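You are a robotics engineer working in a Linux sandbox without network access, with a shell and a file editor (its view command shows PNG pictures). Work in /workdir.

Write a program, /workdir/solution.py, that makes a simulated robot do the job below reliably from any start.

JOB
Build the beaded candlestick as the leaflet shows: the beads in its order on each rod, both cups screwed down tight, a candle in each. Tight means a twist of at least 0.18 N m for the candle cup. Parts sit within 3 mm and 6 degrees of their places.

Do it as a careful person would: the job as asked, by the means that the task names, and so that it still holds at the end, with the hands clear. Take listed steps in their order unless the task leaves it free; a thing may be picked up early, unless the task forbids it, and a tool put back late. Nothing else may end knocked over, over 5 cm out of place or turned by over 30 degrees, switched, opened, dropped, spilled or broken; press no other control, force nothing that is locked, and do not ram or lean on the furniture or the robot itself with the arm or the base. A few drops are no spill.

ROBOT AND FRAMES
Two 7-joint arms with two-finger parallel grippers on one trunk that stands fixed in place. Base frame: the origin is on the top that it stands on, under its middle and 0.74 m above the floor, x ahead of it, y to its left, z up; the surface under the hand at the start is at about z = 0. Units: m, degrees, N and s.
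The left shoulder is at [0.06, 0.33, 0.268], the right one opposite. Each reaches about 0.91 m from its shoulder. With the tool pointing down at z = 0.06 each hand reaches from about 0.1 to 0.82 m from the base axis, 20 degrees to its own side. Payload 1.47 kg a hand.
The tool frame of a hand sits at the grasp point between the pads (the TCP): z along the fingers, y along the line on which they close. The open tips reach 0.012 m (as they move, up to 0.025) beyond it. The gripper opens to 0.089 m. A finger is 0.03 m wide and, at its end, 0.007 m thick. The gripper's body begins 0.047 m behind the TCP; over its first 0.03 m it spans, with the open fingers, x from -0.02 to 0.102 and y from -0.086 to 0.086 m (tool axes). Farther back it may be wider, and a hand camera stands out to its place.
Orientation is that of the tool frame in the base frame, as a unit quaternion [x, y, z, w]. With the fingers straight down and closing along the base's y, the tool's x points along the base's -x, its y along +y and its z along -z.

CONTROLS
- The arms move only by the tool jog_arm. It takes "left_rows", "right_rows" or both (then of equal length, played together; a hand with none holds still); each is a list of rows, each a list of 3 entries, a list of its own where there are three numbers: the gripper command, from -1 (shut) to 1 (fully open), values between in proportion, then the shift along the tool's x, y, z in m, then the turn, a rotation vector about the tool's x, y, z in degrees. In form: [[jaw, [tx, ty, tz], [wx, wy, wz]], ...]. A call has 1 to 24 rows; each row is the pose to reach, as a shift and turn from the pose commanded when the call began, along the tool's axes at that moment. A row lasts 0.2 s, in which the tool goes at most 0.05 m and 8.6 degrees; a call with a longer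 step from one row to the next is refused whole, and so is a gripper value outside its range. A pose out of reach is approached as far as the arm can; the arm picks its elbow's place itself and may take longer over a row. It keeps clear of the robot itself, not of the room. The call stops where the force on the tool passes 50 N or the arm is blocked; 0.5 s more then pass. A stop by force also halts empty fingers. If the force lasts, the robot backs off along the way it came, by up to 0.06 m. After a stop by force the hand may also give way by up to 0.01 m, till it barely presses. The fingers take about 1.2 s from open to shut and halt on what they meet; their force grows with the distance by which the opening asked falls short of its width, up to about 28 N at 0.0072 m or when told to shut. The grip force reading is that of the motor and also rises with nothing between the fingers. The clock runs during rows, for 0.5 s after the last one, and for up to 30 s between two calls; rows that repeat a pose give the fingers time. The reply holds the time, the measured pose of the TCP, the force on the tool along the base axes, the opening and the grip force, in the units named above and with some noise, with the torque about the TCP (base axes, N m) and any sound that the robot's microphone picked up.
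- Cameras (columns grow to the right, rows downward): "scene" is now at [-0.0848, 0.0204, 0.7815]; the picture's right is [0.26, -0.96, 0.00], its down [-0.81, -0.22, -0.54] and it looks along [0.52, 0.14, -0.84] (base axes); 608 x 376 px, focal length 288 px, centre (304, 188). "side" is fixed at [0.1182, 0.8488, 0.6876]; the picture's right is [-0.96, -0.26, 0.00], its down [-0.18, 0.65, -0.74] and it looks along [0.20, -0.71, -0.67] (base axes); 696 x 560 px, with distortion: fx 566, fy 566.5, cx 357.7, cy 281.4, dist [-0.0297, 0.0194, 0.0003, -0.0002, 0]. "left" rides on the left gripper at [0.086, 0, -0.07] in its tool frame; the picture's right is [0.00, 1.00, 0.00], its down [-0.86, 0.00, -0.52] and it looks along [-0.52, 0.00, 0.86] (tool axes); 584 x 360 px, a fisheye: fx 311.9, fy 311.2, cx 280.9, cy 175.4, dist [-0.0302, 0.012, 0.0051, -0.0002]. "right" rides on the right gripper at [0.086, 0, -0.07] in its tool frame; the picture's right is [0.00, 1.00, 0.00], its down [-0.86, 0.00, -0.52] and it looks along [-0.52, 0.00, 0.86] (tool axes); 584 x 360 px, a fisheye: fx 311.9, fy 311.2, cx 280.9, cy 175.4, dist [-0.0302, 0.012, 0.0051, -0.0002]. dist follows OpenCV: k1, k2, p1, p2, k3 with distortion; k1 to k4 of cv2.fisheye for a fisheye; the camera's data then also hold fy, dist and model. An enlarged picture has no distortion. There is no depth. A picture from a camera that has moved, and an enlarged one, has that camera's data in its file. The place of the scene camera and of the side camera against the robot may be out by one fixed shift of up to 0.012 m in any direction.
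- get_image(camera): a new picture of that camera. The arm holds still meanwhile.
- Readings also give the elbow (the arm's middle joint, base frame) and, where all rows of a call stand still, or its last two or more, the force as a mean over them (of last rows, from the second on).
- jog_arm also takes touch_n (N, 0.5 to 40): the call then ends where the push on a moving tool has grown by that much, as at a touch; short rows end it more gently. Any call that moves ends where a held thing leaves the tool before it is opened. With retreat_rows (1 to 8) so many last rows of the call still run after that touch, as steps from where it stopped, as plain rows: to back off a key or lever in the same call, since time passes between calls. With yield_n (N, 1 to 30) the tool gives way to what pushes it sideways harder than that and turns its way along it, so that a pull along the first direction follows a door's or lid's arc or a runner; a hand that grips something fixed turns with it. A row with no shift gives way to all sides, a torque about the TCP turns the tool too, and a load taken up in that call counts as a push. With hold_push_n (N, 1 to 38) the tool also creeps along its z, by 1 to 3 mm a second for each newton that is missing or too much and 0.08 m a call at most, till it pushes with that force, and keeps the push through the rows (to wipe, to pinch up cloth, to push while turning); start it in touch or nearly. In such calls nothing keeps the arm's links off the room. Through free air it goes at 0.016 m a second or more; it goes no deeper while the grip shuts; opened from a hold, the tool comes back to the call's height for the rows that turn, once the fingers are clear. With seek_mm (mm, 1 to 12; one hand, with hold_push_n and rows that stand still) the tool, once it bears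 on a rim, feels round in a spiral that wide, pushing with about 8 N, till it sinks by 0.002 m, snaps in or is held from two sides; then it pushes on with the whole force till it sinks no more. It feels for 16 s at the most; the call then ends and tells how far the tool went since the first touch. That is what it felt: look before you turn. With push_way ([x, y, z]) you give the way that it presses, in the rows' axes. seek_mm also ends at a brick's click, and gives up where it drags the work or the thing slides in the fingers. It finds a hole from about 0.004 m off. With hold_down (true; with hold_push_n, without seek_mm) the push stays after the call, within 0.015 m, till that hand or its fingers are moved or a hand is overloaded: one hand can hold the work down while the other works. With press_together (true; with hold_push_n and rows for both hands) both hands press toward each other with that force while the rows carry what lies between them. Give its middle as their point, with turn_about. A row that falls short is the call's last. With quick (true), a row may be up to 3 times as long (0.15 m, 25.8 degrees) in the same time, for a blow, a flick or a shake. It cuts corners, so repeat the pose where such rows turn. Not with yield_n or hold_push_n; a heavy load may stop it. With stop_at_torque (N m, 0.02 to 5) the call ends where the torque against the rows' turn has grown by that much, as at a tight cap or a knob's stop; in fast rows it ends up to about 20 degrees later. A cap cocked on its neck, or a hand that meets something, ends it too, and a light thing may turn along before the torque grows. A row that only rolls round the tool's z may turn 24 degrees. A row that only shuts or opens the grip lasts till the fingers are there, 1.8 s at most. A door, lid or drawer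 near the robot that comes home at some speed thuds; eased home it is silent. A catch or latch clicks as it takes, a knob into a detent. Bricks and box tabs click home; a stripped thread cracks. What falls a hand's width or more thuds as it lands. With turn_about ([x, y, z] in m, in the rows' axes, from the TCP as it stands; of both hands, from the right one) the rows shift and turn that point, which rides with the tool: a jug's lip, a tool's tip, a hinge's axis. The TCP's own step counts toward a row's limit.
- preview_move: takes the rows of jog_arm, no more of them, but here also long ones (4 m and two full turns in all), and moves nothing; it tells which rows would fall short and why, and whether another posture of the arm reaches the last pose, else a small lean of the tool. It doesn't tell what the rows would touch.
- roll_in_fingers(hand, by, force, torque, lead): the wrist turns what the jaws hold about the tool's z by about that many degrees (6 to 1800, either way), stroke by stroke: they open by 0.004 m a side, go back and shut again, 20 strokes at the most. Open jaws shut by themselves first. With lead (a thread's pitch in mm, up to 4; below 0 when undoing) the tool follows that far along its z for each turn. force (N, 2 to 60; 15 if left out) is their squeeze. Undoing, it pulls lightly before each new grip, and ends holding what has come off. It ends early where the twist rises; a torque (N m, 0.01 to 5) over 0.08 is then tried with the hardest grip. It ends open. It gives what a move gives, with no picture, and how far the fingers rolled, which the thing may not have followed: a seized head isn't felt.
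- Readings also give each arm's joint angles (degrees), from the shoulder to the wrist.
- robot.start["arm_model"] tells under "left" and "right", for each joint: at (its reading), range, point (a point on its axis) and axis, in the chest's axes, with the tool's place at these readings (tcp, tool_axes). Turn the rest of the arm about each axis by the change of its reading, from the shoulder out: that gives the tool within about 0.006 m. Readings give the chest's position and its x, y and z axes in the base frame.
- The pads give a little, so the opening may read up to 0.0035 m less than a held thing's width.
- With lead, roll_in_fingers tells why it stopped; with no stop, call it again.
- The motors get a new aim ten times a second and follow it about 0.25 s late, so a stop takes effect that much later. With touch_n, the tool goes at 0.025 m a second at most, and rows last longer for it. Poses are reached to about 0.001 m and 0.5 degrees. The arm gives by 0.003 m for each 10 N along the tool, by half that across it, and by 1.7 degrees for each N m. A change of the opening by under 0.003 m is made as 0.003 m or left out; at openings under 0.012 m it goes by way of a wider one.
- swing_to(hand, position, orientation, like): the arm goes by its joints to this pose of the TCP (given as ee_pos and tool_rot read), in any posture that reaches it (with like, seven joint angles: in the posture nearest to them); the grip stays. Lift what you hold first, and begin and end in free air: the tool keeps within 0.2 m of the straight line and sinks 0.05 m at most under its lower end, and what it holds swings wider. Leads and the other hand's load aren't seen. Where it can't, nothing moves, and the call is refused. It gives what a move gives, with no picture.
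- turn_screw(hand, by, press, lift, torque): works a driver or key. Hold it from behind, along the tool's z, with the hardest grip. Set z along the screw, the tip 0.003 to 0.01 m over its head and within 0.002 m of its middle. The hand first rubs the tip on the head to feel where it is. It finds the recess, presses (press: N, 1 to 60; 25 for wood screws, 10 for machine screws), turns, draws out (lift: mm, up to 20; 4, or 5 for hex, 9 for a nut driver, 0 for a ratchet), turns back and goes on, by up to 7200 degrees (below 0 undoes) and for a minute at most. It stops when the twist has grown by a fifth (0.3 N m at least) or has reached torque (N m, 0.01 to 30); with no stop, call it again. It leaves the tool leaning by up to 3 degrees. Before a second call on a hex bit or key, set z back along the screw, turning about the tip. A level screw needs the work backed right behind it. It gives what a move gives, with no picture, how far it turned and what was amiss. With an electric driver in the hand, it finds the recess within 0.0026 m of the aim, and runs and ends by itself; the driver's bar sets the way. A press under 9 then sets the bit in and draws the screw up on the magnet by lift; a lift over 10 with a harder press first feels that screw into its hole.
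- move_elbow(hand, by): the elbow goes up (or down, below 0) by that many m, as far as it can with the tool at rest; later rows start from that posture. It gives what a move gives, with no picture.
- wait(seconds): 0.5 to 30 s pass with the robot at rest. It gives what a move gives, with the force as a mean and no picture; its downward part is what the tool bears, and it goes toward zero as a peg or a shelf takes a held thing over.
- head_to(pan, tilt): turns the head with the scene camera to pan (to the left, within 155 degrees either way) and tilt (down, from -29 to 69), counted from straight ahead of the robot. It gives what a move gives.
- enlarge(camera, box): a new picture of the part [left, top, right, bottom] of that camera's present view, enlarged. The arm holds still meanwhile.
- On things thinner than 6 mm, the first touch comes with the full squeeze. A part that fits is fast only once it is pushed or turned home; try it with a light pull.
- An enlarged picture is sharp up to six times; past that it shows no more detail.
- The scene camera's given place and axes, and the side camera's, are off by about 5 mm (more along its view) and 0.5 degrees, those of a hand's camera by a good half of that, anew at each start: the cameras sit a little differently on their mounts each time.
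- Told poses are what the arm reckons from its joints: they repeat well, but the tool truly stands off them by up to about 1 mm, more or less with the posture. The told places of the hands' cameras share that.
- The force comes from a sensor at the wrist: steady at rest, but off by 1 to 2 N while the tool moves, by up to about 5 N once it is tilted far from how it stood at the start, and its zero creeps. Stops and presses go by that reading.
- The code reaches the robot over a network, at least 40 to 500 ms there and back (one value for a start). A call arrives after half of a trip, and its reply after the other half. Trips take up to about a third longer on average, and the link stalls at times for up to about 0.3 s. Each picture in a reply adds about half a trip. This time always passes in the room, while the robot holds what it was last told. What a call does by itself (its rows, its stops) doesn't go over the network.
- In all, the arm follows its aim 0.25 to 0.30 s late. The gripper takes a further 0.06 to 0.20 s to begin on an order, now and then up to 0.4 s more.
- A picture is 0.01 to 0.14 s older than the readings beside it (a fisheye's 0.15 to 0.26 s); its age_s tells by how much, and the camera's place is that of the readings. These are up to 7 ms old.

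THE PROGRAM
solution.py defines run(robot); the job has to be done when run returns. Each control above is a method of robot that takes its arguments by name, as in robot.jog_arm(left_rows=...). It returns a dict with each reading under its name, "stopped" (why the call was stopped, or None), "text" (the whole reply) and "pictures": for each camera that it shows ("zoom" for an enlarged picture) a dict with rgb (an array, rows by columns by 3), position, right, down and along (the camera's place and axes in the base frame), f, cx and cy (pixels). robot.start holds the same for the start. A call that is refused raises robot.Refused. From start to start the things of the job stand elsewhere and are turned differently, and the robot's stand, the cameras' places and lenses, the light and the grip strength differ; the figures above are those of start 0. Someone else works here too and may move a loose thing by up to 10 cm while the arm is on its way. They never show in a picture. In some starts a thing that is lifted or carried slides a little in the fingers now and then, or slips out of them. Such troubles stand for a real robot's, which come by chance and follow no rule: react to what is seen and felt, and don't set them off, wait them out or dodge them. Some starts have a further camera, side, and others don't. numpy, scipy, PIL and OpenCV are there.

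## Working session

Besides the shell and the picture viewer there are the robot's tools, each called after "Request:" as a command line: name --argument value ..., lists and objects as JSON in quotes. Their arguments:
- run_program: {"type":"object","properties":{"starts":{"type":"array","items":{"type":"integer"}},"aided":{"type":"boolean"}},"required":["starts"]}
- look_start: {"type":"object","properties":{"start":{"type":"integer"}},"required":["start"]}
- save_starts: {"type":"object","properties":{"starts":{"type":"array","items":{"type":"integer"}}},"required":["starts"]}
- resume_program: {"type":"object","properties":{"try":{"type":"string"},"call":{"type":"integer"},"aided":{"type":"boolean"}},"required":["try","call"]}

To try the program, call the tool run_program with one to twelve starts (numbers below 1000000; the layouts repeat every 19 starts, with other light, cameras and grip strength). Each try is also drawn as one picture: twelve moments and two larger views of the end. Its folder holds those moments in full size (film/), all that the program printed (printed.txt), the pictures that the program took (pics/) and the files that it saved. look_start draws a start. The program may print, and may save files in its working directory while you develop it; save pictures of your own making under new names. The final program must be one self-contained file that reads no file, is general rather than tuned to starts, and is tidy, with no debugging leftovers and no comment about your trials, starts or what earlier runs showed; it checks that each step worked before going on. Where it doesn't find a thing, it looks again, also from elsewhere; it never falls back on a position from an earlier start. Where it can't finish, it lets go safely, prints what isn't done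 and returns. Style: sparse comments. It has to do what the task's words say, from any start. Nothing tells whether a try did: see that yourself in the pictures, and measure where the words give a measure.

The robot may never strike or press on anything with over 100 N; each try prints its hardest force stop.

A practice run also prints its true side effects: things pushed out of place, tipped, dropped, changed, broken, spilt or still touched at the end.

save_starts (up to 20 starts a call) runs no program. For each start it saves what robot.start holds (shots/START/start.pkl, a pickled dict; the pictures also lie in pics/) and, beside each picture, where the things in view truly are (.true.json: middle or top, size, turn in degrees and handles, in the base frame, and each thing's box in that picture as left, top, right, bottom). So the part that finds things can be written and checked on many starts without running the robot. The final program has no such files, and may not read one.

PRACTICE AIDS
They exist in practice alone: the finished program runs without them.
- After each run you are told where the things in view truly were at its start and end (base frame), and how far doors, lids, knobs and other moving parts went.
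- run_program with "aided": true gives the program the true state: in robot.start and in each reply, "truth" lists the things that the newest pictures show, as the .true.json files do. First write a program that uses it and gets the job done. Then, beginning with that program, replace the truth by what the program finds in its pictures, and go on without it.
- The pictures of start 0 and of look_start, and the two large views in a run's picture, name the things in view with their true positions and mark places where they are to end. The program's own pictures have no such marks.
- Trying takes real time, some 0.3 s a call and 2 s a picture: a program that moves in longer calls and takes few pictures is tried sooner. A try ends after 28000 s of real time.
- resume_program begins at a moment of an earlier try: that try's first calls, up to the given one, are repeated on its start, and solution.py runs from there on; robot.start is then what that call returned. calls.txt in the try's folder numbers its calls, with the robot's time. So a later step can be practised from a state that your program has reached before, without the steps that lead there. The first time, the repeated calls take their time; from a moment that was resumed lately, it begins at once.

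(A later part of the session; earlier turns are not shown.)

Request:
run_program --starts '[4,5,6,7,9,10,11,12,13,14,15,16]' --aided true

```text
start 4: the simulator could not run this start; take another

start 5: the program ran to its end; ended at 1473 s after 604 calls; force stops 0; side effects: none; picture: runs/023_start5/film.png
truly, at the start (base frame, m): candlestick base middle [0.245, 0.08, 0.086], turned 161.0 degrees; spacer bead middle [0.141, 0.278, 0.01], turned 73.0 degrees; round bead middle [0.161, -0.087, 0.021], turned -46.0 degrees; disc bead middle [0.243, 0.354, 0.015], turned -64.0 degrees; barrel bead middle [0.145, -0.136, 0.023], turned -38.0 degrees; disc bead middle [0.298, 0.517, 0.011], turned 93.0 degrees; round bead middle [0.254, -0.268, 0.021], turned -67.0 degrees; small bead middle [0.293, 0.389, 0.019], turned 106.0 degrees; spacer bead middle [0.332, 0.001, 0.006], turned -70.0 degrees; drip dish middle [0.187, 0.468, 0.014], turned -90.0 degrees; beeswax candle middle [0.192, 0.302, 0.047], turned -26.0 degrees; spacer bead middle [0.139, 0.403, 0.01], turned -76.0 degrees; barrel bead middle [0.147, -0.026, 0.023], turned 93.0 degrees; disc bead middle [0.322, 0.346, 0.015], turned -28.0 degrees; small bead middle [0.164, 0.221, 0.01], turned 8.0 degrees; round bead middle [0.232, 0.229, 0.012], turned 167.0 degrees
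truly, at the end (base frame, m): candlestick base middle [0.244, 0.08, 0.086], turned 161.0 degrees; spacer bead middle [0.141, 0.278, 0.01], turned 73.0 degrees; round bead middle [0.291, 0.064, 0.041], turned -125.0 degrees; disc bead middle [0.291, 0.065, 0.099], turned -72.0 degrees; barrel bead middle [0.291, 0.064, 0.079], turned -14.0 degrees; disc bead middle [0.196, 0.096, 0.063], turned -1.0 degrees; round bead middle [0.291, 0.065, 0.117], turned -9.0 degrees; small bead middle [0.197, 0.097, 0.078], turned 74.0 degrees; spacer bead middle [0.196, 0.096, 0.023], turned -60.0 degrees; drip dish middle [0.187, 0.468, 0.014], turned -90.0 degrees; beeswax candle middle [0.192, 0.302, 0.047], turned -26.0 degrees; spacer bead middle [0.301, 0.182, 0.009], turned -103.0 degrees; barrel bead middle [0.196, 0.097, 0.043], turned 41.0 degrees; disc bead middle [0.291, 0.064, 0.059], turned -52.0 degrees; small bead middle [0.164, 0.221, 0.01], turned 8.0 degrees; round bead middle [0.196, 0.096, 0.1], turned 179.0 degrees
Stopped: a spacer bead was moved to get at it
tall rod: not done: small bead, spacer bead, dish, cup, candle
short rod: not done: spacer bead, dish, cup, candle
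calls 604 t 1473.4 real 1520

start 6: the program ran to its end; ended at 2047 s after 845 calls; force stops 0; side effects: none; picture: runs/023_start6/film.png
truly, at the start (base frame, m): candlestick base middle [0.216, 0.16, 0.086], turned -134.0 degrees; spacer bead middle [0.175, 0.39, 0.006], turned -164.0 degrees; round bead middle [0.3, -0.044, 0.021], turned -29.0 degrees; disc bead middle [0.267, 0.436, 0.015], turned -54.0 degrees; barrel bead middle [0.246, -0.088, 0.023], turned -96.0 degrees; disc bead middle [0.342, 0.402, 0.015], turned -5.0 degrees; round bead middle [0.438, -0.164, 0.012], turned -85.0 degrees; small bead middle [0.339, 0.32, 0.019], turned 158.0 degrees; spacer bead middle [0.302, -0.187, 0.015], turned -81.0 degrees; drip dish middle [0.211, 0.543, 0.014], turned 140.0 degrees; beeswax candle middle [0.361, 0.518, 0.047], turned -90.0 degrees; spacer bead middle [0.282, 0.491, 0.015], turned 12.0 degrees; barrel bead middle [0.183, -0.05, 0.011], turned -98.0 degrees; disc bead middle [0.397, 0.433, 0.011], turned -92.0 degrees; small bead middle [0.191, 0.283, 0.01], turned -134.0 degrees; round bead middle [0.248, 0.287, 0.012], turned 169.0 degrees
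truly, at the end (base frame, m): candlestick base middle [0.216, 0.161, 0.086], turned -134.0 degrees; spacer bead middle [0.175, 0.39, 0.006], turned -164.0 degrees; round bead middle [0.251, 0.198, 0.041], turned -157.0 degrees; disc bead middle [0.181, 0.125, 0.063], turned -153.0 degrees; barrel bead middle [0.181, 0.125, 0.043], turned 1.0 degrees; disc bead middle [0.251, 0.198, 0.059], turned -42.0 degrees; round bead middle [0.251, 0.197, 0.117], turned -83.0 degrees; small bead middle [0.182, 0.126, 0.078], turned 110.0 degrees; spacer bead middle [0.181, 0.125, 0.023], turned 75.0 degrees; drip dish middle [0.182, 0.126, 0.129], turned 53.0 degrees; beeswax candle middle [0.361, 0.518, 0.047], turned -90.0 degrees; spacer bead middle [0.25, 0.197, 0.023], turned -31.0 degrees; barrel bead middle [0.251, 0.197, 0.079], turned 59.0 degrees; disc bead middle [0.251, 0.198, 0.099], turned 135.0 degrees; small bead middle [0.251, 0.198, 0.138], turned -123.0 degrees; round bead middle [0.182, 0.126, 0.1], turned 64.0 degrees
Stopped: no spacer bead can be gripped
tall rod: not done: spacer bead, dish, cup, candle
short rod: not done: cup, candle
calls 845 t 2046.9 real 1901

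start 7: the program ran to its end; ended at 1938 s after 859 calls; force stops 0; side effects: none; picture: runs/023_start7/film.png
truly, at the start (base frame, m): candlestick base middle [0.237, 0.167, 0.086], turned 165.0 degrees; spacer bead middle [0.192, 0.421, 0.015], turned -176.0 degrees; round bead middle [0.185, 0.0, 0.021], turned -90.0 degrees; disc bead middle [0.354, 0.497, 0.006], turned -160.0 degrees; barrel bead middle [0.172, -0.088, 0.023], turned 102.0 degrees; disc bead middle [0.282, 0.452, 0.015], turned -80.0 degrees; round bead middle [0.36, -0.093, 0.014], turned 174.0 degrees; small bead middle [0.314, 0.339, 0.019], turned -52.0 degrees; spacer bead middle [0.291, 0.025, 0.015], turned 160.0 degrees; drip dish middle [0.187, 0.518, 0.014], turned -90.0 degrees; beeswax candle middle [0.287, 0.397, 0.047], turned 152.0 degrees; spacer bead middle [0.32, 0.59, 0.006], turned -87.0 degrees; barrel bead middle [0.228, 0.007, 0.023], turned -106.0 degrees; disc bead middle [0.139, 0.455, 0.012], turned 90.0 degrees; small bead middle [0.168, 0.301, 0.019], turned 174.0 degrees; round bead middle [0.249, 0.301, 0.021], turned -49.0 degrees
truly, at the end (base frame, m): candlestick base middle [0.236, 0.166, 0.086], turned 165.0 degrees; spacer bead middle [0.192, 0.421, 0.015], turned -176.0 degrees; round bead middle [0.187, 0.178, 0.1], turned -155.0 degrees; disc bead middle [0.187, 0.178, 0.063], turned 123.0 degrees; barrel bead middle [0.188, 0.178, 0.043], turned 177.0 degrees; disc bead middle [0.284, 0.153, 0.099], turned -133.0 degrees; round bead middle [0.284, 0.153, 0.117], turned -125.0 degrees; small bead middle [0.188, 0.178, 0.078], turned -101.0 degrees; spacer bead middle [0.187, 0.178, 0.023], turned -159.0 degrees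; drip dish middle [0.187, 0.177, 0.129], turned 162.0 degrees; beeswax candle middle [0.287, 0.397, 0.047], turned 152.0 degrees; spacer bead middle [0.187, 0.178, 0.118], turned -168.0 degrees; barrel bead middle [0.284, 0.152, 0.079], turned -57.0 degrees; disc bead middle [0.284, 0.152, 0.059], turned 17.0 degrees; small bead middle [0.284, 0.152, 0.138], turned -107.0 degrees; round bead middle [0.284, 0.153, 0.041], turned -69.0 degrees
Stopped: no spacer bead can be gripped
tall rod: not done: spacer bead, dish, cup, candle
short rod: not done: cup, candle
calls 859 t 1938.3 real 1942

start 9: the program ran to its end; ended at 2248 s after 688 calls; force stops 0; side effects: none; picture: runs/023_start9/film.png
truly, at the start (base frame, m): candlestick base middle [0.271, 0.11, 0.086], turned -104.0 degrees; spacer bead middle [0.185, 0.296, 0.006], turned -158.0 degrees; round bead middle [0.256, -0.055, 0.021], turned -86.0 degrees; disc bead middle [0.252, 0.388, 0.015], turned 50.0 degrees; barrel bead middle [0.235, -0.164, 0.023], turned -90.0 degrees; disc bead middle [0.235, 0.337, 0.015], turned -90.0 degrees; round bead middle [0.312, -0.182, 0.021], turned 11.0 degrees; small bead middle [0.382, 0.269, 0.019], turned 59.0 degrees; spacer bead middle [0.354, -0.129, 0.015], turned 169.0 degrees; drip dish middle [0.237, 0.468, 0.014], turned -90.0 degrees; beeswax candle middle [0.338, 0.556, 0.011], turned -179.0 degrees; spacer bead middle [0.381, 0.387, 0.015], turned -29.0 degrees; barrel bead middle [0.313, -0.084, 0.023], turned 34.0 degrees; disc bead middle [0.334, 0.338, 0.015], turned -159.0 degrees; small bead middle [0.227, 0.218, 0.01], turned 0.0 degrees; round bead middle [0.272, 0.224, 0.013], turned -170.0 degrees
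truly, at the end (base frame, m): candlestick base middle [0.268, 0.105, 0.086], turned -104.0 degrees; spacer bead middle [0.28, 0.153, 0.154], turned -175.0 degrees; round bead middle [0.255, 0.057, 0.1], turned -51.0 degrees; disc bead middle [0.256, 0.057, 0.063], turned -2.0 degrees; barrel bead middle [0.256, 0.057, 0.043], turned -69.0 degrees; disc bead middle [0.28, 0.153, 0.099], turned -124.0 degrees; round bead middle [0.28, 0.153, 0.041], turned -26.0 degrees; small bead middle [0.28, 0.153, 0.138], turned 77.0 degrees; spacer bead middle [0.256, 0.056, 0.118], turned -163.0 degrees; drip dish middle [0.256, 0.056, 0.129], turned -140.0 degrees; beeswax candle middle [0.256, 0.056, 0.18], turned -171.0 degrees; spacer bead middle [0.256, 0.057, 0.023], turned -117.0 degrees; barrel bead middle [0.28, 0.153, 0.079], turned 38.0 degrees; disc bead middle [0.281, 0.154, 0.059], turned 145.0 degrees; small bead middle [0.256, 0.057, 0.078], turned -22.0 degrees; round bead middle [0.281, 0.154, 0.117], turned -53.0 degrees
tall rod: done
short rod: done
calls 688 t 2248.2 real 2548

start 10: the simulator could not run this start; take another

start 11: the simulator could not run this start; take another

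start 12: the simulator could not run this start; take another

start 13: the simulator could not run this start; take another

start 14: the simulator could not run this start; take another

start 15: the simulator could not run this start; take another

start 16: the simulator could not run this start; take another
```

```bash
cd /workdir; ls; wc -l src/*.py dev/*; ls runs 2>/dev/null | tail -20
```

```text
dev
pics
runs
shots
solution.py
src
start0
view
      11 src/00_head.py
      84 src/10_kin.py
     290 src/20_space.py
     236 src/30_view.py
     126 src/40_shapes.py
     341 src/45_find.py
     128 src/50_rig.py
     117 src/55_world.py
     233 src/60_plan.py
     646 src/70_job.py
    1917 dev/boards.pkl
       2 dev/build.sh
      33 dev/cap.py
      37 dev/common.py
       1 dev/e.py
      17 dev/e_self.py
      33 dev/e_stack.py
      30 dev/e_survey.py
      13 dev/e_tight.py
       5 dev/ed.py
      66 dev/fing.py
      28 dev/geo.py
      10 dev/lg.sh
      18 dev/mont.py
      22 dev/offs.pkl
       2 dev/offs015.pkl
       0 dev/offs17.pkl
      28 dev/rec.py
      13 dev/sheet.py
       9 dev/show.py
      34 dev/src.py
      34 dev/sv.py
      11 dev/t.py
       9 dev/t10.py
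      34 dev/t11.py
      15 dev/t12.py
      30 dev/t13.py
      13 dev/t14.py
      22 dev/t2.py
      30 dev/t3.py
      11 dev/t4.py
      30 dev/t5.py
      30 dev/t6.py
      15 dev/t7.py
      31 dev/t8.py
      29 dev/t9.py
      16 dev/tr.py
      12 dev/truth.py
      23 dev/wj.py
      54 dev/world0.pkl
      55 dev/world1.pkl
      53 dev/world2.pkl
      54 dev/world3.pkl
      55 dev/world4.pkl
      54 dev/world5.pkl
      56 dev/world6.pkl
      56 dev/world7.pkl
      53 dev/world8.pkl
      56 dev/world9.pkl
      42 dev/worlds.pkl
      57 dev/xlib.py
    5570 total
020_start0
021_start0
021_start1
021_start2
021_start3
021_start4
021_start5
022_start0
023_start10
023_start11
023_start12
023_start13
023_start14
023_start15
023_start16
023_start4
023_start5
023_start6
023_start7
023_start9
```

```bash
cd /workdir; cat src/00_head.py src/10_kin.py src/20_space.py
```

```text
import copy
import math
from collections import namedtuple
from contextlib import suppress
from functools import reduce
from itertools import product

import cv2
import numpy as np
from scipy.spatial.transform import Rotation

# ---------------------------------------------------------------- arm geometry

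SHOULDER = {"left": np.array([0.06, 0.33, 0.268]), "right": np.array([0.06, -0.33, 0.268])}
JOINT_SIGN = {"left": np.array([-1, 1, -1, 1, -1, 1, -1]), "right": np.ones(7)}
JOINT_LOW = np.radians([-175, -116, -175, -3, -175, -95, -175])
JOINT_HIGH = np.radians([175, 118, 175, 181, 175, 178, 175])
EASY_LOW = np.radians([-166, -66, -85, 25, -76, 18, -170])
EASY_HIGH = np.radians([166, 85, 85, 166, 76, 165, 170])
UPPER_ARM = np.array([0.0525, 0, 0.293])
FOREARM = np.array([-0.0775, 0, 0.3425])
WRIST = np.array([-0.076, 0, 0.247])
HALF_TURN = np.diag([-1.0, -1.0, 1.0])
UP = np.array([0.0, 0.0, 1.0])


def unit(v):
    v = np.asarray(v, float)
    return v / np.maximum(np.linalg.norm(v, axis=-1, keepdims=True), 1e-12)


def about(axis, angle):
    c, s = np.cos(angle), np.sin(angle)
    i, j = (axis + 1) % 3, (axis + 2) % 3
    R = np.zeros(np.shape(angle) + (3, 3))
    R[..., axis, axis] = 1
    R[..., i, i], R[..., j, j], R[..., j, i], R[..., i, j] = c, c, s, -s
    return R


def frame_on(axis):
    """Axes whose z is the given one."""
    x = unit(np.cross(axis, (0.31, 0.95, 0.07)))
    return np.stack([x, np.cross(axis, x), axis], -1)


def tool_down(yaw, tilt=0.0):
    """Fingers down, the camera looking toward yaw; a tilt above zero lowers the camera."""
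    return about(2, np.radians(yaw)) @ np.diag([-1.0, 1.0, -1.0]) @ about(1, -np.radians(tilt))


def link_frames(hand, q):
    """Origins and axes of links 1 to 6 and of the tool, for postures q (n by 7, radians)."""
    q = np.atleast_2d(q) * JOINT_SIGN[hand]
    R = [about(2, q[:, 0])]
    for k in range(1, 7):
        R.append(R[-1] @ about(1 if k % 2 else 2, q[:, k]))
    shoulder = np.broadcast_to(SHOULDER[hand], (len(q), 3))
    elbow = shoulder + R[2] @ UPPER_ARM
    wrist = elbow + R[3] @ FOREARM
    R[6] = R[6] @ HALF_TURN
    return [shoulder, shoulder, elbow, elbow, wrist, wrist, wrist + R[5] @ WRIST], R


def postures(hand, p, R, step=4.0):
    """The easy postures that reach a tool pose, sampled along the last joint."""
    q7 = np.tile(np.radians(np.arange(-174, 174.1, step)), 2)
    side = np.repeat([1, -1], len(q7) // 2)
    R6 = R @ HALF_TURN @ about(2, -q7)
    d = p - R6 @ WRIST - SHOULDER[hand]
    a, b = np.linalg.norm(UPPER_ARM), np.linalg.norm(FOREARM)
    bend = ((d * d).sum(1) - a * a - b * b) / (2 * a * b)
    q4 = math.atan2(UPPER_ARM[0], UPPER_ARM[2]) - math.atan2(FOREARM[0], FOREARM[2]) + np.arccos(np.clip(bend, -1, 1))
    fold = about(1, q4)
    w = unit(UPPER_ARM + fold @ FOREARM)
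    along = (fold[:, :, 2] * w).sum(1)
    e = fold[:, :, 2] - along[:, None] * w
    d, y6 = unit(d), R6[:, :, 1]
    y_along = (y6 * d).sum(1)
    e1 = y6 - y_along[:, None] * d
    c = -along * y_along / np.maximum(np.linalg.norm(e, axis=1) * np.linalg.norm(e1, axis=1), 1e-9)
    valid = (np.abs(bend) < 1) & (np.abs(c) < 1)
    c, e, e1 = np.clip(c, -1, 1), unit(e), unit(e1)
    f = c[:, None] * e1 + (side * np.sqrt(1 - c * c))[:, None] * np.cross(d, e1)
    R3 = np.stack([d, f, np.cross(d, f)], 2) @ np.stack([w, e, np.cross(w, e)], 1)
    M = (R3 @ fold).transpose(0, 2, 1) @ R6
    q5, q6 = np.arctan2(-M[:, 0, 1], M[:, 1, 1]), np.arctan2(-M[:, 2, 0], M[:, 2, 2])
    found = []
    for s in (1, -1):
        q1 = np.arctan2(s * R3[:, 1, 2], s * R3[:, 0, 2])
        q3 = np.arctan2(s * R3[:, 2, 1], -s * R3[:, 2, 0])
        q2 = s * np.arccos(np.clip(R3[:, 2, 2], -1, 1))
        found.append(np.stack([q1, q2, q3, q4, q5, q6, q7], 1)[valid])
    q = np.concatenate(found) * JOINT_SIGN[hand]
    return q[((q > EASY_LOW) & (q < EASY_HIGH)).all(1)]


# ---------------------------------------------------------------- free space

# link, x, y, z, radius; the left arm mirrors y
LINK_BALLS = np.array([
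    (0, 0, 0, -0.07, 0.05), (0, 0, 0, 0, 0.052),
    (1, 0, 0.075, 0, 0.05), (1, 0, 0.08, 0.06, 0.05), (1, 0, 0.07, 0.12, 0.052), (1, 0, 0, 0.14, 0.05),
    (2, -0.0525, 0, -0.10, 0.048), (2, -0.035, 0.015, -0.06, 0.048), (2, 0, 0.045, 0, 0.048), (2, 0, 0, 0, 0.046),
    (3, 0, -0.05, 0, 0.046), (3, -0.04, -0.06, 0.02, 0.046), (3, -0.0775, -0.04, 0.05, 0.048),
    (3, -0.0775, 0, 0.11, 0.046), (3, -0.0775, 0, 0.17, 0.046),
    (4, 0, 0, -0.13, 0.044), (4, 0, -0.04, -0.09, 0.04), (4, 0, -0.065, -0.045, 0.04), (4, 0, -0.06, 0, 0.043),
    (5, 0, 0, 0, 0.043), (5, -0.076, 0, -0.012, 0.046), (5, -0.076, 0, 0.045, 0.041), (5, -0.035, 0, 0.02, 0.04),
])
BALL_LINK = LINK_BALLS[:, 0].astype(int)
TRUNK_BALLS = np.array(
    [(0.06, y, z, 0.051) for y in (0.33, -0.33) for z in np.arange(0.02, 0.19, 0.027)]
    + [(0.06 + 0.054 * math.cos(a), y + 0.054 * math.sin(a), 0.002, 0.011)
       for y in (0.33, -0.33) for a in np.arange(0, 6.28, 0.2)]
    + [(-0.02, 0.33, 0.04, 0.04), (-0.02, -0.33, 0.04, 0.04)]
    + [(0, 0, 0.01, 0.048), (0, 0, 0.045, 0.05), (0.02, 0, 0.1, 0.04), (-0.03, 0, 0.1, 0.04), (-0.09, 0, 0.1, 0.04)]
    + [(-0.02 - 0.16 * (z - 0.1), 0, z, 0.035) for z in np.arange(0.14, 0.75, 0.04)]
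    + [(-0.1, 0, 0.8, 0.09)])
CORNERS = np.array([(x, y, z) for x in (-1, 1) for y in (-1, 1) for z in (-1, 1)], float)
FULL_OPEN = 0.089
PAD_HALF = 0.016


def tip_reach(width):
    """How far the finger tips stand beyond the TCP at an opening."""
    return math.sqrt(0.055 ** 2 - ((width - 0.018) / 2) ** 2) - 0.0299


def hand_boxes(width, shut_to=None):
    """Middles and half sizes of boxes round the hand; the first two are the pads, swept down to shut_to."""
    inner = width if shut_to is None else shut_to
    tip, back, w = max(tip_reach(width), tip_reach(inner)), tip_reach(width), width / 2
    finger = [
        (-PAD_HALF, PAD_HALF, inner / 2, w + 0.007, back - 0.042, tip),
        (-0.0095, 0.0095, inner / 2 + 0.007, w + 0.0145, back - 0.052, tip - 0.008),
        (-0.014, 0.014, min(inner / 2 + 0.002, 0.014), w + 0.016, -0.05, tip - 0.041),
        (-0.008, 0.008, inner / 2 + 0.012, w + 0.032, back - 0.075, tip - 0.051),
        (-0.008, 0.008, 0.045, min(w + 0.051, 0.087), back - 0.1, tip - 0.062),
    ]
    boxes = [(x0, x1, s * y0, s * y1, z0, z1) for x0, x1, y0, y1, z0, z1 in finger for s in (1, -1)] + [
        (-0.026, 0.026, -0.051, 0.051, -0.08, -0.047), (-0.036, 0.036, -0.05, 0.05, -0.18, -0.08),
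        (-0.054, -0.026, -0.016, 0.016, -0.114, -0.077), (0.073, 0.107, -0.021, 0.021, -0.094, -0.058),
        (0.03, 0.08, -0.008, 0.008, -0.12, -0.078),
    ]
    boxes = np.array(boxes).reshape(-1, 3, 2)
    return boxes.mean(2), np.abs(boxes[..., 1] - boxes[..., 0]) / 2


# The robot's own guard halts a move by where the fully open hand would be, with a margin.
OPEN_HAND = hand_boxes(FULL_OPEN)
GUARDED_POSTS = np.array([(0.06, y, z, 0.076 if z == 0.05 else 0.068) for y in (0.33, -0.33)
                          for z in (0, 0.025, 0.05, 0.08, 0.1, 0.12, 0.14, 0.16, 0.18)])


def as_balls(points, radius):
    return np.column_stack([points, np.full(len(points), radius)])


def box_corners(boxes):
    return (boxes[0][:, None] + CORNERS * boxes[1][:, None]).reshape(-1, 3)


def box_distance(coordinates, middle, half):
    """Signed distance to a box; the coordinates run along the first axis."""
    d = [np.abs(c - m) - h for c, m, h in zip(coordinates, middle, half)]
    return np.sqrt(sum(np.maximum(v, 0) ** 2 for v in d)) + np.minimum(reduce(np.maximum, d), 0)


def boxes_to_balls(p, R, boxes, balls):
    """Least gap between the hand's boxes at n poses and balls (m by 4, or n by m by 4)."""
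    gap = np.full(len(p), 1.0)
    if balls.shape[-2]:
        local = np.ascontiguousarray(np.moveaxis((balls[..., :3] - p[:, None]) @ R, -1, 0), np.float32)
        distance = reduce(np.minimum, (box_distance(local, *box) for box in zip(*np.float32(boxes))))
        gap = (distance - balls[..., 3]).min(1)
    return gap


def ball_gaps(a, b):
    """Least gap between two sets of balls, for each of n postures."""
    if not b.shape[-2]:
        return np.full(len(a), 1.0)
    d = np.sqrt(sum((a[:, :, None, k] - b[..., None, :, k]) ** 2 for k in range(3)))
    return (d - a[:, :, None, 3] - b[..., None, :, 3]).min((1, 2))


def arm_balls(hand, origins, axes):
    centres = LINK_BALLS[:, 1:4] * (1, 1 if hand == "right" else -1, 1)
    at = np.stack([origins[k] + axes[k] @ c for k, c in zip(BALL_LINK, centres)], 1)
    return np.concatenate([at, np.broadcast_to(LINK_BALLS[:, 4:], at.shape[:2] + (1,))], 2)


def whole_arm_balls(hand, q, width):
    origins, axes = link_frames(hand, q)
    local = [(0, 0, z, 0.052) for z in (-0.08, -0.12, -0.16)] + [(0.09, 0, -0.076, 0.03), (0.055, 0, -0.1, 0.02)]
    for s in (1, -1):
        local += [(0, s * (width / 2 + 0.005), z, 0.022) for z in (0.008, -0.02)] + [(0, s * 0.058, -0.06, 0.032)]
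    local = np.array(local)
    hand_balls = np.column_stack([origins[6][0] + local[:, :3] @ axes[6][0].T, local[:, 3]])
    return np.vstack([arm_balls(hand, origins, axes)[0], hand_balls])


class Slab:
    """A flat box on the table: a parts board or the candlestick's base plate."""

    def __init__(self, middle, yaw, half, top):
        self.middle, self.yaw, self.half, self.top = np.array(middle, float), yaw, np.array(half, float), top

    def local(self, points):
        return (points[..., :2] - self.middle) @ about(2, self.yaw)[:2, :2]

    def world(self, xy, z):
        xy = self.middle + np.asarray(xy) @ about(2, self.yaw)[:2, :2].T
        return np.concatenate([xy, np.full(xy.shape[:-1] + (1,), z)], -1)

    def outside(self, points):
        return box_distance(np.moveaxis(self.local(points), -1, 0), (0, 0), self.half)

    def gap(self, points, wider=0.0):
        a, b = self.outside(points) - wider, points[..., 2] - self.top
        return np.hypot(np.maximum(a, 0), np.maximum(b, 0)) + np.minimum(np.maximum(a, b), 0)

    def rim(self, spacing):
        """Points along the top's edges, and the edges' directions."""
        corners = self.world(self.half * [(1, 1), (-1, 1), (-1, -1), (1, -1)], self.top)
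        points, ways = [], []
        for a, b in zip(corners, np.roll(corners, -1, 0)):
            t = np.linspace(0, 1, int(np.linalg.norm(b - a) / spacing) + 1, endpoint=False)[:, None]
            points.append(a + t * (b - a))
            ways.append(unit(b - a) + 0 * t)
        return np.vstack(points), np.vstack(ways)


class Room:
    """The walls, the shelf over the back of the table and the leaflet's stand, placed by its front edge's middle."""

    SHELF_DEPTH, SHELF_Z = 0.265, 0.645
    LEAFLET_HALF, LEAFLET_RISE = 0.209, np.array([0.152, 0, 0.268])

    def __init__(self, side_wall, back_wall, leaflet, leaflet_yaw=0.0):
        self.side_wall, self.back_wall = side_wall, back_wall
        self.leaflet, self.leaflet_yaw = np.array(leaflet), leaflet_yaw

    def leaflet_gap(self, points):
        x, y, z = np.moveaxis((points - self.leaflet) @ about(2, self.leaflet_yaw), -1, 0)
        back, _, up = unit(self.LEAFLET_RISE)
        return np.maximum(np.maximum(z * back - x * up, z - self.LEAFLET_RISE[2]), np.abs(y) - self.LEAFLET_HALF)

    def gap(self, points):
        x, y, z = np.moveaxis(points, -1, 0)
        shelf = np.maximum(self.back_wall - self.SHELF_DEPTH - x, self.SHELF_Z - z)
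        brackets = np.maximum(self.back_wall - 0.04 - x, 0.45 - z)
        far_end = np.maximum(self.side_wall + 1.25 - y, z - 0.12)
        return np.minimum.reduce([y - self.side_wall, self.back_wall - x, shelf, brackets, far_end,
                                  self.leaflet_gap(points)])


class Space:
    """What one arm has to keep clear of."""

    def __init__(self, hand, room, slabs, things, other_arm):
        self.hand, self.room, self.slabs, self.things = hand, room, slabs, things
        self.robot = np.vstack([TRUNK_BALLS, other_arm])
        self.guarded = np.vstack([GUARDED_POSTS, other_arm + (0, 0, 0, 0.012)])
        own = np.hypot(*(self.robot[:, :2] - SHOULDER[hand][:2]).T) < 0.09
        self.foreign = self.robot[~(own & (self.robot[:, 2] < 0.2))]
        tall = things[things[:, 2] + things[:, 3] > 0.05]
        self.tall = tall[np.unique(np.round(tall[:, :3] / 0.012), axis=0, return_index=True)[1]]

    def ground_gap(self, points):
        return np.min([points[..., 2]] + [slab.gap(points, 0.0015) for slab in self.slabs], 0)

    def hand_gap(self, p, R, boxes, sink=0.0):
        """Gap between the hand at n poses and everything but its own arm; the ground counts as lower by sink."""
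        corners = p[:, None] + box_corners(boxes) @ np.swapaxes(R, -1, -2)
        gap = np.minimum(self.ground_gap(corners) + sink, self.room.gap(corners) - 0.005).min(1)
        low, high, R = corners.min(1), corners.max(1), np.broadcast_to(R, (len(p), 3, 3))
        pairs = (boxes, np.vstack([self.things, self.robot + (0, 0, 0, 0.006)])), (OPEN_HAND, self.guarded)
        for start, (shape, balls) in product(range(0, len(p), 24), pairs):
            part, reach = slice(start, start + 24), balls[:, 3:] + 0.03
            near = ((balls[:, :3] + reach > low[part].min(0)) & (balls[:, :3] - reach < high[part].max(0))).all(1)
            gap[part] = np.minimum(gap[part], boxes_to_balls(p[part], R[part], shape, balls[near]))
        return np.minimum(gap, 0.03)

    def arm_gap(self, q, boxes):
        """Gap between the links at n postures and everything, the arm's own hand included."""
        origins, axes = link_frames(self.hand, q)
        balls = arm_balls(self.hand, origins, axes)
        moving, far = balls[:, BALL_LINK >= 1], balls[:, BALL_LINK >= 3]
        gap = (np.minimum(self.room.gap(moving[..., :3]), moving[..., 2] - 0.04) - moving[..., 3]).min(1) - 0.01
        return np.minimum.reduce([
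            gap, ball_gaps(moving, self.foreign) - 0.01, ball_gaps(far, self.robot), ball_gaps(far, self.tall) - 0.015,
            ball_gaps(balls[:, BALL_LINK >= 4], balls[:, BALL_LINK <= 1]),
            boxes_to_balls(origins[6], axes[6], boxes, balls[:, BALL_LINK <= 3]),
            boxes_to_balls(origins[6], axes[6], OPEN_HAND, balls[:, BALL_LINK <= 3]) - 0.01])

    def path_gap(self, q, boxes):
        origins, axes = link_frames(self.hand, q)
        return np.minimum(self.arm_gap(q, boxes) + 0.008, self.hand_gap(origins[6], axes[6], boxes))


def jacobian(hand, q):
    origins, axes = link_frames(hand, q)
    spin = np.stack([axes[k][:, :, 1 if k % 2 else 2] for k in range(7)], 1) * JOINT_SIGN[hand][:, None]
    lever = origins[6][:, None] - np.stack(origins, 1)
    return np.concatenate([np.cross(spin, lever), 0.3 * spin], 2).transpose(0, 2, 1), origins[6], axes[6]


def follow_line(space, q, p, R, boxes):
    """The posture in which a straight move of the tool to p, R ends, and the share of the way that the arm has clear."""
    _, (p0,), (R0,) = jacobian(space.hand, q)
    turn = Rotation.from_matrix(R @ R0.T).as_rotvec()
    steps = int(max(np.linalg.norm(p - p0) / 0.015, np.linalg.norm(turn) / 0.1)) + 1
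    path = [q]
    for t in np.arange(1, steps + 1) / steps:
        aim = Rotation.from_rotvec(turn * t).as_matrix() @ R0
        for _ in range(2):
            (J,), (at,), (axes,) = jacobian(space.hand, q)
            error = np.r_[p0 + t * (p - p0) - at, 0.3 * Rotation.from_matrix(aim @ axes.T).as_rotvec()]
            q = q + J.T @ np.linalg.solve(J @ J.T + 1e-5 * np.eye(6), error)
        if np.abs(error).max() > 0.003 or (q < JOINT_LOW + 0.07).any() or (q > JOINT_HIGH - 0.07).any():
            break
        path.append(q)
    gap = space.arm_gap(np.array(path), boxes)
    last = np.cumprod(gap > min(0.003, gap[0] - 0.001)).sum() - 1
    return path[last], last / steps


def ranked_postures(space, p, R, boxes, near):
    """Clear postures for a tool pose with their costs, the best first."""
    q = postures(space.hand, p, R, 6.0)
    q = q[link_frames(space.hand, q)[0][2][:, 2] > 0.3]
    if not len(q):
        return q, np.zeros(0)
    slack = np.minimum(q - EASY_LOW, EASY_HIGH - q)
    agility = np.linalg.svd(jacobian(space.hand, q)[0], compute_uv=False)[:, -1]
    cost = (np.abs(q - near) @ (0.15, 0.15, 0.15, 0.1, 0.12, 0.1, 0.05) + 0.15 * np.abs(q[:, [2, 4]]).sum(1)
            + 2 * np.maximum(0.25 - slack, 0).sum(1) + 20 * np.maximum(0.07 - agility, 0))
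    order = np.argsort(cost)[:60]
    order = order[agility[order] > 0.025]
    q, cost = q[order], cost[order]
    if not len(q):
        return q, cost
    gap = space.arm_gap(q, boxes)
    cost = cost + 30 * np.maximum(0.03 - gap, 0)
    order = [i for i in np.argsort(cost) if gap[i] > 0.004]
    return q[order], cost[order]


def joint_route(space, start, goal, boxes, rng):
    """Postures from start to goal that are joined by clear straight lines of the joints, or None."""
    ends = space.path_gap(np.array([start, goal]), boxes)

    def clear(a, b):
        q = np.linspace(a, b, int(np.abs(b - a).max() / 0.06) + 2)
        need = np.minimum.reduce([np.full(len(q), 0.022)] + [
            gap - 0.002 + 0.03 * np.abs(q - end).max(1) for gap, end in zip(ends, (start, goal))])
        return all((space.path_gap(q[i::4], boxes) >= need[i::4]).all() for i in range(min(4, len(q))))

    if clear(start, goal):
        return [start, goal]
    trees = [[(start, None)], [(goal, None)]]
    for attempt in range(500):
        grow, other = trees[attempt % 2], trees[1 - attempt % 2]
        spread = min(0.25 + attempt / 120, 1.3)
        aim = np.clip(start + rng.random() * (goal - start) + rng.normal(0, spread, 7), EASY_LOW, EASY_HIGH)
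        parent = min(grow, key=lambda node: np.linalg.norm(node[0] - aim))
        aim = parent[0] + (aim - parent[0]) * min(1, 1.0 / np.abs(aim - parent[0]).max())
        if link_frames(space.hand, aim)[0][6][0, 2] > 0.55 or not clear(parent[0], aim):
            continue
        grow.append((aim, parent))
        link = min(other, key=lambda node: np.linalg.norm(node[0] - aim))
        if clear(aim, link[0]):
            route = []
            for node in (grow[-1], link) if attempt % 2 == 0 else (link, grow[-1]):
                route.reverse()
                while node:
                    route.append(node[0])
                    node = node[1]
            short = [0]
            while short[-1] < len(route) - 1:
                i = short[-1]
                short.append(next(j for j in range(len(route) - 1, i, -1) if j == i + 1 or clear(route[i], route[j])))
            return [route[i] for i in short]
    return None
```

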